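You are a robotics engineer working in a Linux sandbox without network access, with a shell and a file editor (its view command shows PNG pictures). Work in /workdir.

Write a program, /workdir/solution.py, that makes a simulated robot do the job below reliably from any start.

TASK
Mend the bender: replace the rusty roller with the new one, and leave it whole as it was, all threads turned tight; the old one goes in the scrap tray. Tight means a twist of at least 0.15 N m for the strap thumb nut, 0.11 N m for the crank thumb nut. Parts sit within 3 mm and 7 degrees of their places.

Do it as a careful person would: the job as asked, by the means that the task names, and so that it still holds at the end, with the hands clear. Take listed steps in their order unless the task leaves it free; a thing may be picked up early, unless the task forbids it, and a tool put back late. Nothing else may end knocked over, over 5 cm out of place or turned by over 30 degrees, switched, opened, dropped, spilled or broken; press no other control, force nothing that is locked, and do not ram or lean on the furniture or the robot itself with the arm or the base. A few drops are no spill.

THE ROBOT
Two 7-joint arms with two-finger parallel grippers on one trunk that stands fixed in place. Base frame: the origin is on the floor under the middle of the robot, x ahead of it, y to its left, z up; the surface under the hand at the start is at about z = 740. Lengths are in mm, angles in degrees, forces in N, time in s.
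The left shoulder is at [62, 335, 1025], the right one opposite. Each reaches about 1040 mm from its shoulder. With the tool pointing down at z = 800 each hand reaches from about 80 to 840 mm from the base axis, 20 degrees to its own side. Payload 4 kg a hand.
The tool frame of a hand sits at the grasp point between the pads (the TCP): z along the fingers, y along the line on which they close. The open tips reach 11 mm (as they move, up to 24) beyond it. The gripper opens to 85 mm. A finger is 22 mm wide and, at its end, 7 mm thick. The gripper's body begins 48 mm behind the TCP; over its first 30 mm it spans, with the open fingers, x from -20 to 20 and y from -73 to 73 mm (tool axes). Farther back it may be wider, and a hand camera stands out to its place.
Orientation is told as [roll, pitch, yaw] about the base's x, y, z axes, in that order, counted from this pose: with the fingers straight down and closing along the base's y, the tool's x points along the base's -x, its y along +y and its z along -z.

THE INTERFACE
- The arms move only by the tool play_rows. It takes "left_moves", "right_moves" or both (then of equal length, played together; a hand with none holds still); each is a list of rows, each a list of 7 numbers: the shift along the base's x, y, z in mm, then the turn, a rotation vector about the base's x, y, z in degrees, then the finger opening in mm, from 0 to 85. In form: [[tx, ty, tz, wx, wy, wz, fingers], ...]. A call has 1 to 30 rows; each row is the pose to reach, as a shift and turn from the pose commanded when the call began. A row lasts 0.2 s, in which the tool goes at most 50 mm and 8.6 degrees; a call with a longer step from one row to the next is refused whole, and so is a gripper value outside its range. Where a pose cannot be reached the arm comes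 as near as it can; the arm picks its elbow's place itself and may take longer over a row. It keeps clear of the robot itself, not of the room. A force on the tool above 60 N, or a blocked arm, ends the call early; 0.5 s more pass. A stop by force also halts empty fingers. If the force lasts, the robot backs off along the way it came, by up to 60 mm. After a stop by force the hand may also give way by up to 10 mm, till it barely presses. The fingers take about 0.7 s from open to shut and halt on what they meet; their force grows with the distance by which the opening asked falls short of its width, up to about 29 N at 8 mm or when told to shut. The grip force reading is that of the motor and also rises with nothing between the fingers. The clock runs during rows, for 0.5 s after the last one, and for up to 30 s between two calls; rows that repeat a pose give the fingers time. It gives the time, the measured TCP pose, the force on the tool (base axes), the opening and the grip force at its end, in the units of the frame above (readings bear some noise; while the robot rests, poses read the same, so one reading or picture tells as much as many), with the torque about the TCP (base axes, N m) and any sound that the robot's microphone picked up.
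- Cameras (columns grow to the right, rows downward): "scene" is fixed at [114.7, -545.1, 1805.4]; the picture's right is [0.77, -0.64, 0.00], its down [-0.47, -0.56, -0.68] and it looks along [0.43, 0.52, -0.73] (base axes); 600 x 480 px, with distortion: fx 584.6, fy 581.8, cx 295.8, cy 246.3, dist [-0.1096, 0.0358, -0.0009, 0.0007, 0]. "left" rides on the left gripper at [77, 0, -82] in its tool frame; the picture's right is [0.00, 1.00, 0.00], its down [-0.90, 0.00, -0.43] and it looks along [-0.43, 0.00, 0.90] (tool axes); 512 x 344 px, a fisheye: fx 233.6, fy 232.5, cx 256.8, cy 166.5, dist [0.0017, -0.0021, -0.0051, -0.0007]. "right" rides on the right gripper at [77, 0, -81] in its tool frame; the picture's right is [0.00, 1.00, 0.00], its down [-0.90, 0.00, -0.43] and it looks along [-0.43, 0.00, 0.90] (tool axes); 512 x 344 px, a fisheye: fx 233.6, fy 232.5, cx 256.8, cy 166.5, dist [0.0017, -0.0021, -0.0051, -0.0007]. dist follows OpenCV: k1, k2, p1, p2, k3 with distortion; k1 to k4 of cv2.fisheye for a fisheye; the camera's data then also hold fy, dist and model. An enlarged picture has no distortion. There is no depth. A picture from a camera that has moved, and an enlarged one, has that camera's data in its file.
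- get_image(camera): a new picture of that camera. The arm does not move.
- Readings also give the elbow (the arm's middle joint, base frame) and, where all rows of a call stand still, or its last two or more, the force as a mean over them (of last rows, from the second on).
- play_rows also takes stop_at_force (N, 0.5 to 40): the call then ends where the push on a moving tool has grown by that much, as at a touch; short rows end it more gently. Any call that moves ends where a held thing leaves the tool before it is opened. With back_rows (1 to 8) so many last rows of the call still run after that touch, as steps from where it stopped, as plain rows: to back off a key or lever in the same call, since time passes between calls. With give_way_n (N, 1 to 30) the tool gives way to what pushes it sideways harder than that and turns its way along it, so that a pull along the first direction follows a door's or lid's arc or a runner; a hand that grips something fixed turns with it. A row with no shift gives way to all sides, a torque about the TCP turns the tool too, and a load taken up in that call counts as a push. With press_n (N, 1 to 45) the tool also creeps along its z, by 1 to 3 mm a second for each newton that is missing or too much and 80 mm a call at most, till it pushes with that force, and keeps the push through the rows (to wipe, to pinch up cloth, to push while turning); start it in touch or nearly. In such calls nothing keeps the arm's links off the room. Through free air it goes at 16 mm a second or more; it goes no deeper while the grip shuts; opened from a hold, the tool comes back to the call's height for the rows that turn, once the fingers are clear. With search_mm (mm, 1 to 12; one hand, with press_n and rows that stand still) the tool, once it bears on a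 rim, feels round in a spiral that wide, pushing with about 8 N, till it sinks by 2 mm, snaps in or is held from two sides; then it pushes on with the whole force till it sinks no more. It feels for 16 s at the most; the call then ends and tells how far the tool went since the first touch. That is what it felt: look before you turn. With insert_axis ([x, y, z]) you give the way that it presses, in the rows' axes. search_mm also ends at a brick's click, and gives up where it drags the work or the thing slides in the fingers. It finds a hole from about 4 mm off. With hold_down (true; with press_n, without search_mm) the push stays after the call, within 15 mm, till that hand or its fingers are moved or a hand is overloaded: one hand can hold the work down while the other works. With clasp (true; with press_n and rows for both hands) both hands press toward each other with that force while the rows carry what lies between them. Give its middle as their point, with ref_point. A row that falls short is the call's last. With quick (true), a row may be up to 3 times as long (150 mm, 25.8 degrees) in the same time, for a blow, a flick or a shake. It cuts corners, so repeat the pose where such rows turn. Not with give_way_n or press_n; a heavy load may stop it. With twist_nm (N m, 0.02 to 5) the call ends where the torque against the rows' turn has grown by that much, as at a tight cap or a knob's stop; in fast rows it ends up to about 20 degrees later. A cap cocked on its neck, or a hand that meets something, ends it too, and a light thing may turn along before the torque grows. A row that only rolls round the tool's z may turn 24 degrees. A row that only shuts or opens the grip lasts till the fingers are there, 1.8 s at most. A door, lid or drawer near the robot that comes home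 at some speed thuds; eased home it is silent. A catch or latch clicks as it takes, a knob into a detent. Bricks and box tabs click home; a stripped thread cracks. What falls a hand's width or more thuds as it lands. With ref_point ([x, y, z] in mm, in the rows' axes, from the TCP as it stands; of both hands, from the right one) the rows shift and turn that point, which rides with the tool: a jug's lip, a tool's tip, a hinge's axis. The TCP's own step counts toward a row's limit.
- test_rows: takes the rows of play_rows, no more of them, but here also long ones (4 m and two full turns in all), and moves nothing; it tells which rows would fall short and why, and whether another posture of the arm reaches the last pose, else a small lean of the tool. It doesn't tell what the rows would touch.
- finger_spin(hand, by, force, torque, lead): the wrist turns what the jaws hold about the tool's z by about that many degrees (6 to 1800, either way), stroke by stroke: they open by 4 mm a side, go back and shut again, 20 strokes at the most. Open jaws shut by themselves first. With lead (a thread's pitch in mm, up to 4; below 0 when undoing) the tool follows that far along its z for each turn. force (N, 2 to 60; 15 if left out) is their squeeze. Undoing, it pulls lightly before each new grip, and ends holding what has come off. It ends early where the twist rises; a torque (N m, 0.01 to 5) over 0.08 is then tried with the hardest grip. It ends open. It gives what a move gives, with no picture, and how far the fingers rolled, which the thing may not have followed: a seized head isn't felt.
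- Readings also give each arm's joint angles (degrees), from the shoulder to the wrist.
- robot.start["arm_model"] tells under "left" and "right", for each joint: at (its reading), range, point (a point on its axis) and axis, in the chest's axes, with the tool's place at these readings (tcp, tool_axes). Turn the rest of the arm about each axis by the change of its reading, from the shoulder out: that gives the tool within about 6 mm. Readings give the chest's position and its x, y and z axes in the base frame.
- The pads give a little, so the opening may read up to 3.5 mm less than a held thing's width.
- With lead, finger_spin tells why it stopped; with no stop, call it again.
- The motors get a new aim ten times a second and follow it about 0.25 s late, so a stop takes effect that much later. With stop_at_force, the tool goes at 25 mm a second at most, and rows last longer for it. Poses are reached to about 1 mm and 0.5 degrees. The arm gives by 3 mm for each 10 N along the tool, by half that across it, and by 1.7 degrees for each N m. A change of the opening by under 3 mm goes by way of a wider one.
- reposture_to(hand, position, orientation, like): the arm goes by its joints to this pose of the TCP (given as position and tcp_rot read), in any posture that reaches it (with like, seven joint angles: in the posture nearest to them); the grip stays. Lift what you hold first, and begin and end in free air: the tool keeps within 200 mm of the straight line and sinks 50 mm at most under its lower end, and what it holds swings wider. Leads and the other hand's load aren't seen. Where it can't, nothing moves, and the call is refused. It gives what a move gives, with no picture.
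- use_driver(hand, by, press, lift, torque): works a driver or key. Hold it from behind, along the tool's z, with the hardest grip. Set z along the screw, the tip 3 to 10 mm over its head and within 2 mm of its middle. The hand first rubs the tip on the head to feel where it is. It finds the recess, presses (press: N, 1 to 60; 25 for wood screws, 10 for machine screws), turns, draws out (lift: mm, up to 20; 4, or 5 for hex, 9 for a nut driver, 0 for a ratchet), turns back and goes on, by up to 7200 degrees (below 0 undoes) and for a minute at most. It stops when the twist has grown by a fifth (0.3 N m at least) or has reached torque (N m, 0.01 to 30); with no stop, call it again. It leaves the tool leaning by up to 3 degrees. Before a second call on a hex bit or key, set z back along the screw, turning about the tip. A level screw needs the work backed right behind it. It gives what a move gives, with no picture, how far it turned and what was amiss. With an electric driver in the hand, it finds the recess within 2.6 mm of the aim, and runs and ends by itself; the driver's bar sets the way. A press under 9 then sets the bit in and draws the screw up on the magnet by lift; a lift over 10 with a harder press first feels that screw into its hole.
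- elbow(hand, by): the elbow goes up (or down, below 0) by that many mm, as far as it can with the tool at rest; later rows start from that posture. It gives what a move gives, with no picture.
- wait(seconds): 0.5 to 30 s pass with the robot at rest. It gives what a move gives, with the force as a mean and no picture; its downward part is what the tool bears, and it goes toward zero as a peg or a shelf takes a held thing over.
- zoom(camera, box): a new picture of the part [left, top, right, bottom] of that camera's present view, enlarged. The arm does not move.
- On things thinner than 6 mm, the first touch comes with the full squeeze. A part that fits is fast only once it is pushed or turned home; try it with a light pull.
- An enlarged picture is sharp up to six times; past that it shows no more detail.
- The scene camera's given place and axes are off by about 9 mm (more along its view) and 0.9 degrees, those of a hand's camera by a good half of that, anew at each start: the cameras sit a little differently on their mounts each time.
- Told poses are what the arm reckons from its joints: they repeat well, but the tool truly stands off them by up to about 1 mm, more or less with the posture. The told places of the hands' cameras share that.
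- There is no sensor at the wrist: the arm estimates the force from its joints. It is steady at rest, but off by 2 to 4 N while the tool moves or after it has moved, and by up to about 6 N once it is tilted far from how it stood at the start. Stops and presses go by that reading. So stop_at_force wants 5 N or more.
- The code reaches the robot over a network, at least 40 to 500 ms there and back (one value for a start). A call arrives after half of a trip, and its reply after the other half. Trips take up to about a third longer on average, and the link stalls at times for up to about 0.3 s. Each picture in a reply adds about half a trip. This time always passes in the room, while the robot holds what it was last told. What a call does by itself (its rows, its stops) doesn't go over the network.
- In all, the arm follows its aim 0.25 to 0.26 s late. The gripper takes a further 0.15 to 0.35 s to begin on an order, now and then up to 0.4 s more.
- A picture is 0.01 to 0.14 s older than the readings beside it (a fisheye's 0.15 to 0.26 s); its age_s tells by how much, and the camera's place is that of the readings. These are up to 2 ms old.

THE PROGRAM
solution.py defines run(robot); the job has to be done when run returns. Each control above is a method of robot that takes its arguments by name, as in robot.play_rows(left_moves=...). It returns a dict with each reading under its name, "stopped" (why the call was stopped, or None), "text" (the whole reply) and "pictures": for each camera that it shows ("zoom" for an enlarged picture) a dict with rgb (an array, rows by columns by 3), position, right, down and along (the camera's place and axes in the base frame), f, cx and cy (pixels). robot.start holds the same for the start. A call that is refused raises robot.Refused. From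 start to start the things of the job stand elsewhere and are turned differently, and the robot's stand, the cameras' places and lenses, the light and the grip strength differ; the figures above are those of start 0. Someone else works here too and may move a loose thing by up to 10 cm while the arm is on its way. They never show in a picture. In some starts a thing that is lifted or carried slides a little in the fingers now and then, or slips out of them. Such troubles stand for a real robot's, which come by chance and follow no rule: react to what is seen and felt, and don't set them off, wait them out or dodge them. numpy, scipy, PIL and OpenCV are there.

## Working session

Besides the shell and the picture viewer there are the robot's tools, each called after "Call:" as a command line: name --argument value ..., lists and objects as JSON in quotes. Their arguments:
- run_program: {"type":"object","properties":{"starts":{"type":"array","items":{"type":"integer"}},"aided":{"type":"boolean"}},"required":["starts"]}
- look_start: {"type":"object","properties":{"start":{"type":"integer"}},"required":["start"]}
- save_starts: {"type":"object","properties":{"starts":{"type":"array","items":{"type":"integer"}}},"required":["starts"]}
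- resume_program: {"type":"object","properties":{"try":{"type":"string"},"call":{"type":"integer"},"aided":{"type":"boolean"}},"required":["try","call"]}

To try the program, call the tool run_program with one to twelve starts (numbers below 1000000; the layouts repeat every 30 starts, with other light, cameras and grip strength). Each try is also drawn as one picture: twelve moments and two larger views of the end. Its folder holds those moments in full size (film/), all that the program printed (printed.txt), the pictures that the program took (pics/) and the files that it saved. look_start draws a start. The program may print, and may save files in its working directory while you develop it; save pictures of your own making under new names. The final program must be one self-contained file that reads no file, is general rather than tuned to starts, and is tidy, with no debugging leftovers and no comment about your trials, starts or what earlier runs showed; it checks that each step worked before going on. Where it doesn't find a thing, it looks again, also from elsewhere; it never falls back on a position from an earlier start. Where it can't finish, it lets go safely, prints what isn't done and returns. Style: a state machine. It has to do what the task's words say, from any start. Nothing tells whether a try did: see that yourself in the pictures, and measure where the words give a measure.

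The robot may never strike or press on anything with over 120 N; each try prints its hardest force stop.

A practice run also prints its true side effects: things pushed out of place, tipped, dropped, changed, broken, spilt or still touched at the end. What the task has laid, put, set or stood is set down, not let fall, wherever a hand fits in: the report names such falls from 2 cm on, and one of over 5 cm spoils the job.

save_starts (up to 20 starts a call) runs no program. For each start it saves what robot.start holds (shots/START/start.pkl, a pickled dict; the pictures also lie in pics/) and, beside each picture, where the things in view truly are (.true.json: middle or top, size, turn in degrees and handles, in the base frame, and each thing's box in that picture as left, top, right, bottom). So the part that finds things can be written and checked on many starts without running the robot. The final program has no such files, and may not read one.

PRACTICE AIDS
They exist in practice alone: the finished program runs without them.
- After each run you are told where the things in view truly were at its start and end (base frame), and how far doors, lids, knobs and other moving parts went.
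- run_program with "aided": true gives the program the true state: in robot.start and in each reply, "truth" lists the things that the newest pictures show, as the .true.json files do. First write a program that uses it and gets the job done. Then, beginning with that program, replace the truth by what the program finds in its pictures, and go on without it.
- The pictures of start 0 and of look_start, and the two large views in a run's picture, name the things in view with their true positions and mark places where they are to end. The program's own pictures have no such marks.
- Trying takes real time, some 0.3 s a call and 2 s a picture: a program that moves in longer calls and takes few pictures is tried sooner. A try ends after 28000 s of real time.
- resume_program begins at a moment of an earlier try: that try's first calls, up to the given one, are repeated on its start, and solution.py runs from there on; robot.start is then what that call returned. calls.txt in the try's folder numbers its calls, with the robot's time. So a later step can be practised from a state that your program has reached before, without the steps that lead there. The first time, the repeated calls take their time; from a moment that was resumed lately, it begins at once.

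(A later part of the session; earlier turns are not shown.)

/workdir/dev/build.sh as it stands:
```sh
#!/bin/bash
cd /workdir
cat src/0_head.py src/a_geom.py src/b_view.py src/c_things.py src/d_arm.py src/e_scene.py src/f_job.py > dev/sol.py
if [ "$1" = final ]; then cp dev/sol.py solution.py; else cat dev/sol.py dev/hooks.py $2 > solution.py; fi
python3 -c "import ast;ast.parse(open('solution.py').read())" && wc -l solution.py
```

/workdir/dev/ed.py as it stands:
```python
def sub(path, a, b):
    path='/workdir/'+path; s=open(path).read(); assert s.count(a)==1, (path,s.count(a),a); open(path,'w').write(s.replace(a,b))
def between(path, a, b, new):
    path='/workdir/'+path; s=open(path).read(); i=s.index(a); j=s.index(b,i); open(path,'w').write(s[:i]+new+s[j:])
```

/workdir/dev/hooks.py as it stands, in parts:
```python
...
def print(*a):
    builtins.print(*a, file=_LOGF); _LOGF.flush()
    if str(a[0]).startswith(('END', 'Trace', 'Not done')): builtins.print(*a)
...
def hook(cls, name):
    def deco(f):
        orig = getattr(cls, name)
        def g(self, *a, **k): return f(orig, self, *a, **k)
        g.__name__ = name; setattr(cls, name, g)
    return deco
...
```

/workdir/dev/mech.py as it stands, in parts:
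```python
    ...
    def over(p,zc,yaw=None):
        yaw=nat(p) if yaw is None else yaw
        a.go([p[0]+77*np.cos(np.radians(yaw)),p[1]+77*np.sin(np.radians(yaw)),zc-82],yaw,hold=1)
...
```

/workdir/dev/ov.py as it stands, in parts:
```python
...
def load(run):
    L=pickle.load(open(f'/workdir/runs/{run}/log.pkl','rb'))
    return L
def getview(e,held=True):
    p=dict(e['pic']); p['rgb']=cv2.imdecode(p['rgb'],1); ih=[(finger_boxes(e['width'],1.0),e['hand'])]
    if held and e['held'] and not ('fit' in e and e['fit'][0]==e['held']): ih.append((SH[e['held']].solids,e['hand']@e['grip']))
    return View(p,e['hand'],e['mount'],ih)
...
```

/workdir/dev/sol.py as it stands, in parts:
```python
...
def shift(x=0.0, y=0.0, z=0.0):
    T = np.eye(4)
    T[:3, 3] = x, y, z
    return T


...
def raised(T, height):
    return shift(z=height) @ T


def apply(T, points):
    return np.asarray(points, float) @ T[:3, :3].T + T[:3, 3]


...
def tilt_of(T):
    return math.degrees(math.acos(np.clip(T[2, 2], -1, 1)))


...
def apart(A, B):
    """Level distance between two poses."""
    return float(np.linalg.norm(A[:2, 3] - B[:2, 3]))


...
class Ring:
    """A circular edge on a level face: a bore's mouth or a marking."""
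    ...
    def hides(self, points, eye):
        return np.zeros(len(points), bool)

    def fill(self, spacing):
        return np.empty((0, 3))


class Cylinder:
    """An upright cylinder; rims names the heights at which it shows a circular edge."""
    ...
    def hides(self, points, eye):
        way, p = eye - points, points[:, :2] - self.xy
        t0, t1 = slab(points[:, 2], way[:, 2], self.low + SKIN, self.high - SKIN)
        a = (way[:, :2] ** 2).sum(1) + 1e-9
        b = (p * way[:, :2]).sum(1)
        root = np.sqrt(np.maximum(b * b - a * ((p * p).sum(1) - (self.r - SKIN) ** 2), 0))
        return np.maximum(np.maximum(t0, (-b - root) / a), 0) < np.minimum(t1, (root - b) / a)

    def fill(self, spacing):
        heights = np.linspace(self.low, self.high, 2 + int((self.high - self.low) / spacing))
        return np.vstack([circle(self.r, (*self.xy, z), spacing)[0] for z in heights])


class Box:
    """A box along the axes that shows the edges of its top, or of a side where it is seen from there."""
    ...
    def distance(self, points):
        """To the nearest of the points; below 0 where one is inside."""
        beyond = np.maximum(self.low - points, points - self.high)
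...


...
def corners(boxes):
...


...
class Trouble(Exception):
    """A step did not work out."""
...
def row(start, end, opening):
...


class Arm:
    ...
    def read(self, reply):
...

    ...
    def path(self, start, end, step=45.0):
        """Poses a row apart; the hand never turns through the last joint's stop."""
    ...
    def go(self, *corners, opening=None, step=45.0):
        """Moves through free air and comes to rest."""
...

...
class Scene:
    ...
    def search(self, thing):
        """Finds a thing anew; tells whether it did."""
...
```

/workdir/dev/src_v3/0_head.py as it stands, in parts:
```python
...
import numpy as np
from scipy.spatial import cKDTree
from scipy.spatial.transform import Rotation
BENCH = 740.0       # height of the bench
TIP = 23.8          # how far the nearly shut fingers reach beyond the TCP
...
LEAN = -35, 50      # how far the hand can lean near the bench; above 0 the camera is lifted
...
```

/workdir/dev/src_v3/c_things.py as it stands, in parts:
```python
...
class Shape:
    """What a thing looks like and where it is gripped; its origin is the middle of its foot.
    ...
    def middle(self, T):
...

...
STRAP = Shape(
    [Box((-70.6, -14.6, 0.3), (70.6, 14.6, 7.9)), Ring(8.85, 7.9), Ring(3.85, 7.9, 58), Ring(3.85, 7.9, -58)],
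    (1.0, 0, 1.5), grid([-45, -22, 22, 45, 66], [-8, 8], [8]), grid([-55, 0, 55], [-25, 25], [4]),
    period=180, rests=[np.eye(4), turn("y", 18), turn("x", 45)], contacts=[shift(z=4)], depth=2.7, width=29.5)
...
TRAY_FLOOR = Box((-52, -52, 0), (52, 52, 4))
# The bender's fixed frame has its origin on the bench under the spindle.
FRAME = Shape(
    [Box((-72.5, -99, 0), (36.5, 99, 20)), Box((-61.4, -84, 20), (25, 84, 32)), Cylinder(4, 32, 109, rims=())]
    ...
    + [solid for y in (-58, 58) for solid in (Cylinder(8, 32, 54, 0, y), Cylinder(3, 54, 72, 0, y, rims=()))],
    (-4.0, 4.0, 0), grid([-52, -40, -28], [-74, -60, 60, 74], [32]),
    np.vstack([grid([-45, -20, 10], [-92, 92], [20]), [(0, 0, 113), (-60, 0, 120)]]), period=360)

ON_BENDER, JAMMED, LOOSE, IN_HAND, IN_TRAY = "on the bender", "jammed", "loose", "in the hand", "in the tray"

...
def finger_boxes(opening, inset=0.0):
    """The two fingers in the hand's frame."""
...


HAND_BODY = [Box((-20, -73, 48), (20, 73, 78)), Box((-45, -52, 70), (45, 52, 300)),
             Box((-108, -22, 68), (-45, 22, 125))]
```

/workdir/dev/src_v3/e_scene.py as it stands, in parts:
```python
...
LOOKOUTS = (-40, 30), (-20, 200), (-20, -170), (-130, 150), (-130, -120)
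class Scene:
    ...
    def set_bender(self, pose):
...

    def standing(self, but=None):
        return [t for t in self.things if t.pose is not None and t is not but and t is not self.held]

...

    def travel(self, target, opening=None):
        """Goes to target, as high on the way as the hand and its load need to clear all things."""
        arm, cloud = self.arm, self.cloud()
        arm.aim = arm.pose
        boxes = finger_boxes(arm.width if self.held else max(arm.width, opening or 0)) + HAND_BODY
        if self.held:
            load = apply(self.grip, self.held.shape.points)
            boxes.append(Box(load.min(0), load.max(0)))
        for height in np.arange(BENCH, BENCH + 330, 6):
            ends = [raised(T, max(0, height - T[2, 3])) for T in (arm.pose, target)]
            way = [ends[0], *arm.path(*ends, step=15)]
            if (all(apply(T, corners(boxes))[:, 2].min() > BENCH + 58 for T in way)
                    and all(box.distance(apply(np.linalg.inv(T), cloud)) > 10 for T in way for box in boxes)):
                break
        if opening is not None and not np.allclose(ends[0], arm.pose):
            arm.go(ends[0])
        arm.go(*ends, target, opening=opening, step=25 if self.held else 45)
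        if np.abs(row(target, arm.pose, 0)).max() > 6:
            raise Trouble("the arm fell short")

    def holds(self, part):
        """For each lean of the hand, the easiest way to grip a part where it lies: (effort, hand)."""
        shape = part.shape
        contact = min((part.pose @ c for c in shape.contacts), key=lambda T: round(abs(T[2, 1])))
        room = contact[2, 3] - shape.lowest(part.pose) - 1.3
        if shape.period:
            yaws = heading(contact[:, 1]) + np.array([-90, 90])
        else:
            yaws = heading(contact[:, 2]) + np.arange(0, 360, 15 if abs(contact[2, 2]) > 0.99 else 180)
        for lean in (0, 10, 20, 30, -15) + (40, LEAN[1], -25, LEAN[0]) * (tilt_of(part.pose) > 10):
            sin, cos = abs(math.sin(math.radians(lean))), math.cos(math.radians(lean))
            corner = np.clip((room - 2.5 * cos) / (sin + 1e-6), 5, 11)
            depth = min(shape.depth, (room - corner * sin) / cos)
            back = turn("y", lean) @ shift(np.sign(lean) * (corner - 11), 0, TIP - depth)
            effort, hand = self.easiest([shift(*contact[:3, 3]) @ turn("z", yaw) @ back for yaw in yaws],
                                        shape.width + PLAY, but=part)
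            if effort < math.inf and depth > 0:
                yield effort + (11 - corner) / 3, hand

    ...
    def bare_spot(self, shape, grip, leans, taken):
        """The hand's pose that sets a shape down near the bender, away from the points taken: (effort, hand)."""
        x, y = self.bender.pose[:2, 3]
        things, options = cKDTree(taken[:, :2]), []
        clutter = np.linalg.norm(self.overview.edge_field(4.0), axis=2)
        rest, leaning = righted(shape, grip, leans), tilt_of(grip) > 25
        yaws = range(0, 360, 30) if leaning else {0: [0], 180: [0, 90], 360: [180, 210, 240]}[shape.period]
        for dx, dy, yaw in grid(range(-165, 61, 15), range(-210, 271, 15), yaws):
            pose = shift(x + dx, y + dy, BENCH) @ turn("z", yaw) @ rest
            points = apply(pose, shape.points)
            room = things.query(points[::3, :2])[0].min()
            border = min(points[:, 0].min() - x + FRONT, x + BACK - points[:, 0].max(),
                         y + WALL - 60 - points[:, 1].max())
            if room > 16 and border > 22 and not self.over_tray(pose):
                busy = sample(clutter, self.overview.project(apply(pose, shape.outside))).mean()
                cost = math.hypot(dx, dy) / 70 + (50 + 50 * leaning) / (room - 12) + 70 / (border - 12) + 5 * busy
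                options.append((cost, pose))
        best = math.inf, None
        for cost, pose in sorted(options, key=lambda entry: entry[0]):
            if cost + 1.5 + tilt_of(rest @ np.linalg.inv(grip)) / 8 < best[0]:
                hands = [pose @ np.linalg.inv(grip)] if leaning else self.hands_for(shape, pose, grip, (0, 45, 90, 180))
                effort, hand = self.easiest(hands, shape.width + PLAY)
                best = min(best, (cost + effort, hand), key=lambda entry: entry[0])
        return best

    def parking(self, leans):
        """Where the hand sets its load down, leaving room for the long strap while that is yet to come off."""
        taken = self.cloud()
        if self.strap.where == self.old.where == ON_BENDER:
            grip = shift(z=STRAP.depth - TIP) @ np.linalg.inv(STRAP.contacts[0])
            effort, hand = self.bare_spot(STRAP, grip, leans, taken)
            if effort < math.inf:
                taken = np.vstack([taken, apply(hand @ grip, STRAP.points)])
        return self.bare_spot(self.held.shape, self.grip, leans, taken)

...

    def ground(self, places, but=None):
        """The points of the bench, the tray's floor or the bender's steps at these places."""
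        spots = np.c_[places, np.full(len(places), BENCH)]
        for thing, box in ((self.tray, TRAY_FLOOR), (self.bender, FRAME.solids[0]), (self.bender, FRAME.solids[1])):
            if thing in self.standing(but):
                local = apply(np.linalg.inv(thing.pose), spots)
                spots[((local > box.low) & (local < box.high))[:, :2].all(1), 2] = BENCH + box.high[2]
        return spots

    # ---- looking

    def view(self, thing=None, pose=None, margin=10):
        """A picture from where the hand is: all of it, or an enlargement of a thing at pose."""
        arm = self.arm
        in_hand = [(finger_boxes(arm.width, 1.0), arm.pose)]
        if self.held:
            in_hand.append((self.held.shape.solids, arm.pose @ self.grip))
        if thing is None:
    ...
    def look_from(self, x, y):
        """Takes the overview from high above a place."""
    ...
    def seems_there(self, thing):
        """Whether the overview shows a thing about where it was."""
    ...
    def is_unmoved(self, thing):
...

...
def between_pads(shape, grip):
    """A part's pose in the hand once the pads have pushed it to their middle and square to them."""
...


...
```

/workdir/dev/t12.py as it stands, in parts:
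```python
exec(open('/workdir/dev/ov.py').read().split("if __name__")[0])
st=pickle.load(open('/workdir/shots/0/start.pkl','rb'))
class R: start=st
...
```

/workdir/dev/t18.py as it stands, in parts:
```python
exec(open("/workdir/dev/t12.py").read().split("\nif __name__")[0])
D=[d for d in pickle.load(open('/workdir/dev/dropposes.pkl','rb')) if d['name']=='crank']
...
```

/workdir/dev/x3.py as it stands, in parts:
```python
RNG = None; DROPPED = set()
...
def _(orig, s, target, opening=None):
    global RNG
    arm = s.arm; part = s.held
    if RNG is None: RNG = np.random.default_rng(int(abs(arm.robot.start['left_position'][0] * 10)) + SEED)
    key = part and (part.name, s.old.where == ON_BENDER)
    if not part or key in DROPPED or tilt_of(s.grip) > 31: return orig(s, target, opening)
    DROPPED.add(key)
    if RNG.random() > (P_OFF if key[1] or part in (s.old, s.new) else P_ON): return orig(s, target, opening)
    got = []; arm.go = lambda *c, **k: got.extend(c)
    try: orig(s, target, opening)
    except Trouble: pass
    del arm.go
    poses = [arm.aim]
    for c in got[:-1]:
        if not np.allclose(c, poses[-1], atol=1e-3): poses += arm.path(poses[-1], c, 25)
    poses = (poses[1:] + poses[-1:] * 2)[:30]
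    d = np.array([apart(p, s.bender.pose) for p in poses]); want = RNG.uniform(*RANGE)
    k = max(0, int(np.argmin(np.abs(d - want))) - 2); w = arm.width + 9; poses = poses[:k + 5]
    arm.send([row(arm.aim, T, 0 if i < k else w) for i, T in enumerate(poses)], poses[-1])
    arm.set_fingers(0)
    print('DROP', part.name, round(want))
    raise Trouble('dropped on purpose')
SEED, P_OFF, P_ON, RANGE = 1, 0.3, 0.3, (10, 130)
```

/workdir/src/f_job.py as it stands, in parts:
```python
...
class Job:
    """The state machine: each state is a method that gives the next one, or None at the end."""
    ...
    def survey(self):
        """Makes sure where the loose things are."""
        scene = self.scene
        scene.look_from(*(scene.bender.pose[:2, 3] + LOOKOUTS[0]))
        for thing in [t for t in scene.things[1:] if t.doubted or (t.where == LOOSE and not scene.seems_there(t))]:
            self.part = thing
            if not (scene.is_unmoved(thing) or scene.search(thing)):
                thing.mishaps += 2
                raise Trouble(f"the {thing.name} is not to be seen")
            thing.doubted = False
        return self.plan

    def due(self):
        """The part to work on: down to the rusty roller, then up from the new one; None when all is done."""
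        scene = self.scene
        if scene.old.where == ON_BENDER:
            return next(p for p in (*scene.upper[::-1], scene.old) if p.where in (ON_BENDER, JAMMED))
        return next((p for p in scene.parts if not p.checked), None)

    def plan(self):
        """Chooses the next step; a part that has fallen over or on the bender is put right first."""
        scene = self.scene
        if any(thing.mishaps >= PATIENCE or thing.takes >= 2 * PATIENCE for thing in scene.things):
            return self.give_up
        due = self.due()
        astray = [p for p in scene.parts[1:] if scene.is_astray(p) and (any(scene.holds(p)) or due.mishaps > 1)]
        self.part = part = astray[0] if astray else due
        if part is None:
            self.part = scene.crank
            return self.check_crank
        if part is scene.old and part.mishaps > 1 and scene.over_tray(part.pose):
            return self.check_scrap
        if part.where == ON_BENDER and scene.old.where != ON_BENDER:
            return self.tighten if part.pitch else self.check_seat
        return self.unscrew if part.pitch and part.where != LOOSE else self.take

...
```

```bash
cd /workdir && cp -r src dev/src_v4 && for d in runs/025_start* runs/026_start* runs/020_start* runs/018_start*; do python3 - $d <<'EOF'
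import sys,re
d=sys.argv[1]; L=open(d+'/log.txt').read().split('\n'); b=None
out=[]
for i,l in enumerate(L):
    if l.startswith('    bender'): b=[float(x) for x in re.search(r'\[(.*?)\]',l)[1].split(',')]
    if l.startswith('DROP'):
        st=[x for x in L[:i] if re.match(r'\d+s c',x)][-1].split()[2]
        name=' '.join(l.split()[1:-1]); res='?'
        for x in L[i+1:i+60]:
            if x.startswith('DROP'): break
            m=re.match(r'\s+make#\d+ x2 (.*) met ([\d.]+) at \[(.*?)\] tilt (\d+) err \[(.*?)\].*tilt (\d+)',x)
            if m and m[1]==name:
                p=[float(v) for v in m[3].split(',')]; e=[float(v) for v in m[5].split(',')]
                if e[2]>600: res='FLOOR'; break
                if sum(v*v for v in e)<100: res=f'({p[0]-b[0]:.0f},{p[1]-b[1]:.0f},{p[2]-740:.0f}) t{m[6]}'; break
        out.append((name.replace('thumb ','').replace('left ','').replace('right ',''),st,l.split()[-1],res,d[5:8]+'_'+d[14:]))
for o in out: print(*o,sep='|')
EOF
done | sort -t'|' -k1,1 -k2,2 -k3,3n | awk -F'|' '{k=$1" "$2; if(k!=p){printf "\n%s: ",k; p=k}; printf "%s→%s[%s]; ",$3,$4,$5}'
```

```text
crank park: 18→(-188,-66,12) t88[026_15]; 60→(-188,-25,12) t88[020_1]; 87→FLOOR[026_13]; 92→(-76,83,12) t88[026_23]; 98→FLOOR[020_16]; 112→FLOOR[026_17]; 126→(-112,-122,12) t88[020_4]; 139→(-45,-132,12) t88[020_10]; 
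crank put_on: 23→(-221,-2,7) t87[026_21]; 43→(-113,-11,12) t88[026_22]; 86→FLOOR[026_23]; 
crank nut park: 24→?[026_24]; 49→?[026_18]; 79→FLOOR[026_20]; 89→(-132,-58,0) t0[026_22]; 98→(-28,-194,15) t180[020_10]; 98→(101,-118,0) t0[026_19]; 112→(-31,-150,0) t0[020_4]; 127→(-70,-239,0) t0[020_1]; 136→(-40,117,0) t0[020_16]; 
crank nut put_on: 63→(78,219,15) t180[026_21]; 
crank step 22 at 103 h 123 -> [-48.0,-164.0,7.0] tilt 0 drop: #10→?[018_8]; 
crank step 22 at 118 h 125 -> [-164.0,-76.0,19.0] tilt 3 drop: #16→?[018_16]; 
crank step 22 at 122 h 125 -> [-91.0,-103.0,11.0] tilt 88 drop: #17→?[018_5]; 
crank step 22 at 125 h 123 -> [-35.0,-207.0,7.0] tilt 180 drop: #10→?[018_16]; 
crank step 22 at 129 h 124 -> [-157.0,-49.0,11.0] tilt 88 drop: #16→?[018_20]; 
crank step 22 at 62 h 123 -> [-3.0,-176.0,7.0] tilt 0 drop: #10→?[018_20]; 
crank step 22 at 7 h 124 -> [-135.0,-13.0,11.0] tilt 88 drop: #16→?[018_4]; 
crank step 22 at 78 h 122 -> [-82.0,-210.0,14.0] tilt 90 drop: #10→?[018_10]; 
crank step 22 at 8 h 123 -> [-0.0,-0.0,113.0] tilt 0 drop: #10→?[018_12]; 
crank step 22 at 89 h 124 -> [-361.0,-36.0,-675.0] tilt 3 drop: #16→?[018_17]; 
crank step 22 at 91 h 123 -> [-21.0,-132.0,15.0] tilt 134 drop: #10→?[018_19]; 
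crank step 22 at 99 h 120 -> [-71.0,-183.0,7.0] tilt 0 drop: #10→?[018_7]; 
crank step 45 at 10 h 124 -> [-116.0,62.0,11.0] tilt 88 drop: #16→?[018_1]; 
crank step 45 at 112 h 122 -> [-10.0,-231.0,7.0] tilt 180 drop: #10→?[018_5]; 
crank step 45 at 113 h 123 -> [-51.0,-191.0,7.0] tilt 180 drop: #10→?[018_1]; 
crank step 45 at 125 h 123 -> [124.0,114.0,7.0] tilt 180 drop: #10→?[018_14]; 
crank step 45 at 23 h 135 -> [-169.0,-15.0,7.0] tilt 180 drop: #10→?[018_17]; 
crank step 45 at 28 h 124 -> [-120.0,-60.0,11.0] tilt 88 drop: #16→?[018_7]; 
crank step 45 at 28 h 125 -> [-131.0,-58.0,19.0] tilt 3 drop: #16→?[018_8]; 
crank step 45 at 7 h 124 -> [-135.0,-170.0,-729.0] tilt 88 drop: #16→?[018_10]; 
crank step 45 at 83 h 124 -> [-172.0,22.0,11.0] tilt 88 drop: #17→?[018_19]; 
crank step 45 at 96 h 122 -> [-29.0,-82.0,39.0] tilt 0 drop: #10→?[018_4]; 
crank step 45 at 99 h 124 -> [-30.0,1.0,102.0] tilt 4 drop: #16→?[018_14]; 
new roller put_on: 83→(108,-19,0) t0[026_25]; 
new roller step 22 at 128 h 88 -> [42.0,140.0,26.0] tilt 0 drop: #48→?[018_7]; 
new roller step 22 at 48 h 119 -> [-15.0,81.0,58.0] tilt 0 drop: #42→?[018_8]; 
new roller step 22 at 51 h 91 -> [-137.0,-33.0,14.0] tilt 105 drop: #40→?[018_10]; 
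new roller step 22 at 55 h 91 -> [-108.0,-44.0,17.0] tilt 90 drop: #44→?[018_1]; 
new roller step 22 at 55 h 96 -> [-14.0,148.0,14.0] tilt 105 drop: #42→?[018_16]; 
new roller step 22 at 68 h 85 -> [72.0,71.0,26.0] tilt 0 drop: #48→?[018_5]; 
new roller step 45 at 21 h 93 -> [-72.0,158.0,14.0] tilt 105 drop: #42→?[018_20]; 
new roller step 45 at 34 h 81 -> [-23.0,-118.0,26.0] tilt 0 drop: #40→?[018_17]; 
new roller step 45 at 94 h 60 -> [-1.0,-154.0,26.0] tilt 0 drop: #51→?[018_19]; 
rusty roller scrap: 22→(0,-1,32) t0[026_22]; 31→(-1,2,32) t0[026_25]; 48→(142,-58,21) t105[026_19]; 78→(-7,-11,50) t90[020_4]; 100→(146,-1,0) t0[026_20]; 
rusty roller step 22 at 114 h 120 -> [92.0,-70.0,14.0] tilt 105 drop: #41→?[018_5]; 
rusty roller step 22 at 122 h 121 -> [96.0,-61.0,30.0] tilt 0 drop: #34→?[018_17]; 
rusty roller step 22 at 127 h 120 -> [118.0,-33.0,14.0] tilt 105 drop: #36→?[018_16]; 
rusty roller step 22 at 46 h 120 -> [0.0,-0.0,58.0] tilt 0 drop: #36→?[018_20]; 
rusty roller step 22 at 65 h 126 -> [146.0,-95.0,14.0] tilt 105 drop: #36→?[018_7]; 
rusty roller step 22 at 87 h 120 -> [92.0,-46.0,14.0] tilt 105 drop: #36→?[018_8]; 
rusty roller step 45 at 110 h 120 -> [91.0,-39.0,14.0] tilt 105 drop: #34→?[018_10]; 
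rusty roller step 45 at 66 h 120 -> [3.0,-10.0,128.0] tilt 25 drop: #45→?[018_19]; 
rusty roller step 45 at 87 h 120 -> [0.0,-0.0,58.0] tilt 0 drop: #38→?[018_1]; 
strap nut park: 16→?[026_25]; 42→(-167,104,15) t180[020_10]; 42→(194,6,0) t0[020_4]; 97→(-92,8,0) t0[026_12]; 111→FLOOR[026_25]; 128→(-160,-216,0) t0[020_4]; 
strap nut put_on: 12→(-98,88,6) t50[026_22]; 83→(-160,-23,15) t180[026_19]; 
strap step 22 at 101 h 86 -> [-92.0,7.0,7.0] tilt 0 drop: #22→?[018_17]; 
strap step 22 at 119 h 87 -> [-113.0,13.0,7.0] tilt 0 drop: #24→?[018_20]; 
strap step 22 at 50 h 87 -> [0.0,-58.0,75.0] tilt 0 drop: #22→?[018_10]; 
strap step 45 at 16 h 87 -> [0.0,-58.0,75.0] tilt 0 drop: #26→?[018_19]; 
strap step 45 at 20 h 88 -> [-161.0,62.0,12.0] tilt 90 drop: #24→?[018_14]; 
strap step 45 at 21 h 87 -> [-48.0,-65.0,39.0] tilt 180 drop: #24→?[018_8]; 
strap step 45 at 37 h 87 -> [-185.0,138.0,-728.0] tilt 90 drop: #24→?[018_1]; 
strap step 45 at 64 h 85 -> [0.0,-58.0,75.0] tilt 0 drop: #24→?[018_16]; 
strap step 45 at 72 h 86 -> [-34.0,-209.0,7.0] tilt 0 drop: #24→?[018_4]; 
strap step 45 at 76 h 84 -> [10.0,-152.0,10.0] tilt 50 drop: #24→?[018_7]; 
strap step 45 at 89 h 87 -> [-0.0,-180.0,7.0] tilt 0 drop: #27→?[018_5]; 
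strap t step 22 at 18 h 123 -> [-24.0,-6.0,44.0] tilt 90 drop: #20→?[018_4]; 
strap t step 22 at 57 h 123 -> [-176.0,-122.0,7.0] tilt 0 drop: #22→?[018_19]; 
strap t step 22 at 88 h 123 -> [-67.0,-168.0,10.0] tilt 50 drop: #20→?[018_8]; 
strap t step 45 at 119 h 87 -> [-111.0,23.0,7.0] tilt 0 drop: #18→?[018_10]; 
strap t step 45 at 31 h 123 -> [-86.0,28.0,10.0] tilt 50 drop: #20→?[018_16]; 
strap t step 45 at 34 h 84 -> [-132.0,28.0,7.0] tilt 0 drop: #20→?[018_7]; 
strap t step 45 at 72 h 122 -> [-86.0,-68.0,7.0] tilt 0 drop: #20→?[018_1]; 
strap t step 45 at 72 h 87 -> [-102.0,-61.0,7.0] tilt 0 drop: #20→?[018_14]; 
strap t step 45 at 75 h 86 -> [-58.0,46.0,39.0] tilt 0 drop: #18→?[018_17]; 
strap t step 45 at 9 h 87 -> [0.0,58.0,75.0] tilt 0 drop: #20→?[018_20]; 
strap t step 45 at 93 h 123 -> [-24.0,-336.0,7.0] tilt 0 drop: #22→?[018_5]; 
top strap park: 17→(-0,-0,54) t0[026_19]; 66→(-127,0,0) t180[020_4]; 95→(-144,12,0) t0[026_20]; 98→(-116,175,0) t0[026_22]; 98→(19,148,0) t180[026_25]; 120→(-190,21,0) t0[026_21]; 
top strap put_on: 37→(-25,79,48) t114[026_12]; 37→(-78,140,0) t180[026_19]; 49→(79,29,0) t180[026_23]; 52→(-91,52,26) t23[026_22]; 
top strap step 22 at 127 h 125 -> [-51.0,165.0,4.0] tilt 0 drop: #32→?[018_1]; 
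top strap step 22 at 22 h 125 -> [0.0,0.0,58.0] tilt 0 drop: #32→?[018_19]; 
top strap step 22 at 51 h 119 -> [-115.0,164.0,4.0] tilt 0 drop: #30→?[018_7]; 
top strap step 22 at 68 h 125 -> [-165.0,81.0,4.0] tilt 0 drop: #28→?[018_17]; 
top strap step 45 at 107 h 119 -> [-91.0,13.0,4.0] tilt 0 drop: #30→?[018_16]; 
top strap step 45 at 11 h 119 -> [0.0,2.0,58.0] tilt 0 drop: #45→?[018_14]; 
top strap step 45 at 27 h 125 -> [-0.0,-1.0,58.0] tilt 0 drop: #34→?[018_5]; 
top strap step 45 at 29 h 119 -> [1.0,-0.0,58.0] tilt 0 drop: #30→?[018_4]; 
top strap step 45 at 55 h 125 -> [-19.0,-45.0,45.0] tilt 43 drop: #30→?[018_20]; 
top strap step 45 at 86 h 125 -> [-35.0,113.0,27.0] tilt 19 drop: #28→?[018_10]; 
top strap step 45 at 97 h 125 -> [-19.0,146.0,4.0] tilt 180 drop: #30→?[018_8]; 
```

```bash
cd /workdir && diff -rq src dev/src_v4; python3 - <<'EOF'
import pickle,glob,numpy as np
for d in sorted(glob.glob('runs/027_start*')):
    L=pickle.load(open(d+'/log.pkl','rb'))
    e=[e for e in L if e['state']=='scrap'][0]; P=e['poses']; b=P['bender'][:2,3]
    print(d[-2:],*[f"{n.replace('thumb ','').replace('strap ','')[:7]} {np.round(P[n][:2,3]-b).astype(int).tolist()}".replace(', ',',') for n in ('crank thumb nut','crank','left strap thumb nut','right strap thumb nut','top strap','new roller','scrap tray')])
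EOF
```

```text
42 crank n [-60,-180] crank [-120,-124] left nu [-135,-30] right n [0,-150] top str [-45,180] new rol [-127,83] scrap t [60,-254]
43 crank n [-60,-180] crank [-120,26] left nu [-120,-135] right n [0,-150] top str [-45,165] new rol [98,-66] scrap t [106,-217]
44 crank n [-60,180] crank [-60,-150] left nu [15,-180] right n [-135,-60] top str [-150,75] new rol [45,167] scrap t [147,-80]
45 crank n [-105,-165] crank [-120,56] left nu [-135,-75] right n [15,240] top str [-30,165] new rol [-16,-188] scrap t [94,-171]
46 crank n [-60,-180] crank [-49,195] left nu [-120,-135] right n [-135,-210] top str [-135,0] new rol [41,174] scrap t [69,-163]
47 crank n [-135,-60] crank [-105,-154] left nu [-135,30] right n [15,-210] top str [-45,165] new rol [-34,-148] scrap t [107,-88]
48 crank n [-60,-180] crank [-120,56] left nu [-135,-75] right n [-120,-150] top str [-45,195] new rol [70,2] scrap t [81,-208]
49 crank n [-91,-165] crank [-120,56] left nu [-135,-75] right n [-45,-210] top str [-45,180] new rol [-2,-154] scrap t [112,-202]
50 crank n [-60,-180] crank [15,240] left nu [-120,-135] right n [0,165] top str [-135,30] new rol [-77,152] scrap t [67,-207]
51 crank n [-105,-165] crank [17,215] left nu [-120,-90] right n [-150,165] top str [-135,45] new rol [-83,190] scrap t [16,-187]
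52 crank n [-105,-150] crank [15,255] left nu [-135,-60] right n [-135,105] top str [-30,165] new rol [-144,20] scrap t [-1,-230]
53 crank n [-135,-60] crank [-120,56] left nu [-120,-150] right n [-15,240] top str [-45,165] new rol [88,-89] scrap t [-2,-213]
```

```bash
cd /workdir && python3 - <<'EOF'
exec(open('dev/ed.py').read())
E='src/e_scene.py'; F='src/f_job.py'; C='src/c_things.py'
between(E,'''    def travel(self''','''    def holds(self''','''    def travel(self, target, opening=None):
        """Goes to target, no higher on the way than the hand and its load need to clear all things."""
        arm, cloud = self.arm, self.cloud()
        arm.aim = arm.pose
        boxes = finger_boxes(arm.width if self.held else max(arm.width, opening or 0)) + HAND_BODY
        if self.held:
            load = apply(self.grip, self.held.shape.points)
            boxes.append(Box(load.min(0), load.max(0)))

        def clear_height(T):
            T = raised(T, max(0, BENCH + 58 - apply(T, corners(boxes))[:, 2].min()))
            while any(box.distance(apply(np.linalg.inv(T), cloud)) < 10 for box in boxes):
                T = raised(T, 4)
            return T[2, 3]

        way = [arm.pose, *arm.path(arm.pose, target, step=22)]
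        heights = maximum_filter1d([clear_height(T) for T in way], 3)
        way = [raised(T, height - T[2, 3]) for T, height in zip(way, heights)]
        if opening is not None and not np.allclose(way[0], arm.pose):
            arm.go(way[0])
        arm.go(*way, target, opening=opening, step=25 if self.held else 45)
        if np.abs(row(target, arm.pose, 0)).max() > 6:
            raise Trouble("the arm fell short")

''')
sub('src/0_head.py','from scipy.spatial import cKDTree','from scipy.ndimage import maximum_filter1d\nfrom scipy.spatial import cKDTree')
between(E,'''    def ground(self''','''    # ---- looking''','''    def ground(self, places, but=None):
        """The points of the bench at these places, or of the flat things on it."""
        spots = np.c_[places, np.full(len(places), BENCH)]
        flats = (self.tray, [TRAY_FLOOR]), (self.bender, FRAME_STEPS), (self.strap, STRAP.solids[:1])
        for thing, solids in flats:
            if thing in self.standing(but) and tilt_of(thing.pose) < 5:
                local = apply(np.linalg.inv(thing.pose), spots) * (1, 1, 0)
                for solid in solids:
                    spots[solid.hides(local, np.array([0, 0, 1e6])), 2] = thing.pose[2, 3] + solid.fill(99)[:, 2].max()
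        return spots

''')
between(C,'''FRAME = Shape(''','''    (-4.0, 4.0, 0)''','''FRAME_STEPS = [Box((-72.5, -99, 0), (36.5, 99, 20)), Box((-61.4, -84, 20), (25, 84, 32)),
               Cylinder(13, 32, 48, -32.5, -30), Cylinder(13, 32, 48, -32.5, 30)]
FRAME = Shape(
    FRAME_STEPS + [Cylinder(4, 32, 109, rims=())] + [Ring(r, 48, -32.5, y) for r in (6.5, 10.5) for y in (-30, 30)]
    + [solid for y in (-58, 58) for solid in (Cylinder(8, 32, 54, 0, y), Cylinder(3, 54, 72, 0, y, rims=()))],
''')
sub(C,'''ON_BENDER, JAMMED, LOOSE, IN_HAND, IN_TRAY = "on the bender", "jammed", "loose", "in the hand", "in the tray"''',
'''ON_BENDER, JAMMED, LOOSE, LOST = "on the bender", "jammed", "loose", "lost"
IN_HAND, IN_TRAY = "in the hand", "in the tray"''')
sub(E,"if t.pose is not None and t is not but and t is not self.held]","if t.pose is not None and t.where != LOST and t not in (but, self.held)]")
sub(E,"cost = math.hypot(dx, dy) / 70 + (50 + 50 * leaning) / (room - 12) + 70 / (border - 12) + 5 * busy\n                options.append((cost, pose))",
"cost = math.hypot(dx, dy) / 70 + (50 + 50 * leaning) / (room - 12) + 70 / (border - 12) + 5 * busy\n                options.append((cost + max(0, x - 70 - points[:, 0].min()) / 25, pose))")
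sub(E,"range(-210, 271, 15)","range(-240, 271, 15)")
between(F,'''        """Makes sure where the loose things are."""''','''        return self.plan''','''        """Makes sure where the loose things are; one that the bender's parts may still hide can wait."""
        scene = self.scene
        scene.look_from(*(scene.bender.pose[:2, 3] + LOOKOUTS[0]))
        for thing in [t for t in scene.things[1:] if t.doubted or (t.where == LOOSE and not scene.seems_there(t))]:
            self.part = thing
            thing.doubted = not (scene.is_unmoved(thing) or scene.search(thing))
            if thing.doubted and thing in scene.upper and thing.where in (LOOSE, LOST) and not scene.is_open():
                thing.where = LOST
            elif thing.doubted:
                thing.mishaps += 2
                raise Trouble(f"the {thing.name} is not to be seen")
''')
sub(E,'''    def standing(self''','''    def is_open(self):
        """Whether the taking apart is over."""
        return self.old.where != ON_BENDER

    def standing(self''')
s=open(F).read().replace("scene.old.where != ON_BENDER","scene.is_open()").replace("scene.old.where == ON_BENDER","not scene.is_open()"); open(F,'w').write(s)
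sub(E,"if self.strap.where == self.old.where == ON_BENDER:","if self.strap.where == ON_BENDER and not self.is_open():")
EOF
printf '\n' >> src/e_scene.py; dev/build.sh; grep -n "is_open" src/*.py | cut -c1-150
cat > dev/t19.py <<'EOF'
exec(open("/workdir/dev/t12.py").read().split("\nif __name__")[0])
import glob,os
for d in sorted(glob.glob('/workdir/runs/02[27]_start*'))[int(sys.argv[1])::2]:
    L=load(os.path.basename(d)); e=[e for e in L if e['state']=='take'][0]
    ov=[e for e in L if e['state']=='survey' and e['pic'].get('model')=='fisheye'][0]
    j=Job(R); s=j.scene; s.overview=getview(ov)
    for t in s.things: t.pose=e['poses'][t.name]
    s.set_bender(s.bender.pose); b=s.bender.pose[:2,3]; out=[]
    for p in s.upper[::-1]:
        j.part=p; p.where=IN_HAND; s.held=p
        if p.pitch: s.grip=shift(z=p.shape.depth-TIP)@np.linalg.inv(p.shape.contacts[0])
        else:
            s.held=None; h=min(s.holds(p),key=lambda o:o[0])[1]; s.held=p; s.grip=between_pads(p.shape,np.linalg.inv(h)@p.pose)
        ef,h=s.parking(LEAN); p.pose=h@s.grip; p.where=LOOSE; s.held=None
        room=cKDTree(s.cloud(p)[:,:2]).query(apply(p.pose,p.shape.points)[:,:2])[0].min()
        out.append(f"{np.round(p.shape.middle(p.pose)[:2]-b).astype(int).tolist()}r{room:.0f}e{ef:.0f}".replace(', ',','))
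    print(d[-2:],np.round(b).astype(int),*out,flush=True)
EOF
export OMP_NUM_THREADS=1; (python3 dev/t19.py 0 > /tmp/a0 & python3 dev/t19.py 1 > /tmp/a1; wait); sort /tmp/a0 /tmp/a1
```

```text
1722 solution.py
src/e_scene.py:37:    def is_open(self):
src/e_scene.py:199:        if self.strap.where == ON_BENDER and not self.is_open():
src/f_job.py:72:            if thing.doubted and thing in scene.upper and thing.where in (LOOSE, LOST) and not scene.is_open():
src/f_job.py:82:        if not scene.is_open():
src/f_job.py:99:        if part.where == ON_BENDER and scene.is_open():
src/f_job.py:110:        elif scene.is_open() and part is self.due():
30 [596 160] [-90,-165]r48e8 [-15,240]r108e7 [-120,-60]r36e9 [-135,15]r51e9 [-30,165]r46e9
31 [546 109] [-75,-165]r47e7 [0,255]r144e8 [-60,-240]r50e7 [-135,0]r51e9 [-30,165]r51e8
32 [597 111] [-60,-165]r45e6 [-15,240]r81e8 [0,-150]r35e8 [-75,-240]r41e8 [-15,165]r48e9
33 [546 160] [-15,180]r66e6 [-15,255]r54e8 [0,-165]r40e7 [-75,150]r39e8 [-75,-225]r48e8
34 [545 160] [-15,165]r51e6 [-15,240]r54e8 [-75,150]r35e8 [-15,-150]r36e8 [-90,-225]r48e9
35 [496 110] [-30,195]r81e5 [0,255]r37e10 [30,165]r40e7 [-90,-150]r42e8 [-15,-240]r52e7
36 [596 110] [-45,180]r62e6 [-15,240]r37e9 [-15,-150]r33e8 [-120,-45]r36e10 [-90,-225]r48e9
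37 [596 160] [-15,165]r51e6 [-75,210]r53e10 [0,-150]r39e8 [45,165]r33e9 [-75,-225]r48e8
38 [646 210] [-60,-240]r49e7 [0,225]r37e10 [-15,165]r41e7 [-90,-165]r53e7 [-135,30]r48e10
39 [445 160] [-45,150]r36e8 [-30,225]r54e8 [30,165]r43e8 [-120,-60]r36e9 [-105,-225]r58e9
40 [496 210] [-60,-165]r51e6 [-45,150]r39e9 [-60,-240]r45e8 [45,165]r37e8 [-15,270]r78e9
41 [647 110] [-15,165]r51e6 [-15,240]r54e8 [-90,150]r42e8 [45,165]r33e9 [-60,-240]r69e7
42 [546 160] [-45,-165]r51e6 [-15,240]r129e7 [-60,-240]r38e8 [15,-150]r35e8 [-15,165]r48e9
43 [546 110] [-15,180]r66e6 [0,255]r54e9 [0,-150]r39e7 [-90,150]r42e8 [-60,-240]r37e8
44 [546 210] [-45,165]r52e7 [-15,240]r49e8 [30,-150]r39e8 [15,-225]r53e7 [-60,-225]r48e8
45 [546 110] [-90,-165]r46e8 [-15,240]r129e7 [-60,-240]r39e8 [-135,-15]r51e9 [-15,165]r48e9
46 [546 110] [-45,165]r51e6 [-30,240]r49e8 [-105,-135]r36e9 [-135,-15]r51e9 [-45,-240]r40e8
47 [546 110] [-45,-240]r60e6 [-15,240]r129e7 [30,-210]r54e7 [-105,-150]r42e8 [-15,165]r48e9
48 [645 110] [-15,165]r51e6 [-15,240]r54e8 [-90,150]r42e8 [45,165]r33e9 [-60,-240]r70e7
49 [496 160] [-60,-240]r72e6 [-15,240]r129e7 [-75,-165]r45e7 [0,-240]r33e8 [-15,165]r48e9
50 [546 110] [0,165]r46e7 [-15,240]r50e8 [-135,-15]r51e9 [-120,-120]r40e9 [-60,-240]r55e8
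51 [646 160] [-90,-150]r39e9 [-105,-240]r36e12 [-30,150]r36e8 [-15,210]r38e8 [-135,15]r48e11
52 [496 159] [-15,240]r127e7 [-120,-180]r52e11 [-120,-60]r36e10 [-120,105]r36e9 [-15,165]r45e8
53 [646 210] [-45,150]r36e8 [-75,210]r46e10 [-105,-150]r39e9 [-120,-45]r35e9 [30,210]r40e9
```

```bash
cd /workdir && python3 - <<'EOF'
s=open('dev/x3.py').read()
s=s.replace("""    poses = (poses[1:] + poses[-1:] * 2)[:30]
    d = np.array([apart(p, s.bender.pose) for p in poses]); want = RNG.uniform(*RANGE)
    k = max(0, int(np.argmin(np.abs(d - want))) - 2); w = arm.width + 9; poses = poses[:k + 5]
""","""    poses = (poses[1:] + poses[-1:] * 3)[:30]
    k = int(RNG.integers(0, len(poses) - 3)); w = arm.width + 9; want = apart(poses[min(k + 2, len(poses) - 1)], s.bender.pose); poses = poses[:k + 4]
""").replace("SEED, P_OFF, P_ON, RANGE = 1, 0.3, 0.3, (10, 130)","""SEED, P_OFF, P_ON = 2, 0.33, 0.33
@hook(Job, 'survey')
def _(orig, s):
    if CUR['t'] > 2700 or sum(p.where == LOST for p in s.scene.parts) > 1: return None
    return orig(s)""")
open('dev/x6.py','w').write(s)
EOF
dev/build.sh dev dev/x6.py
```

```text
1750 solution.py
```

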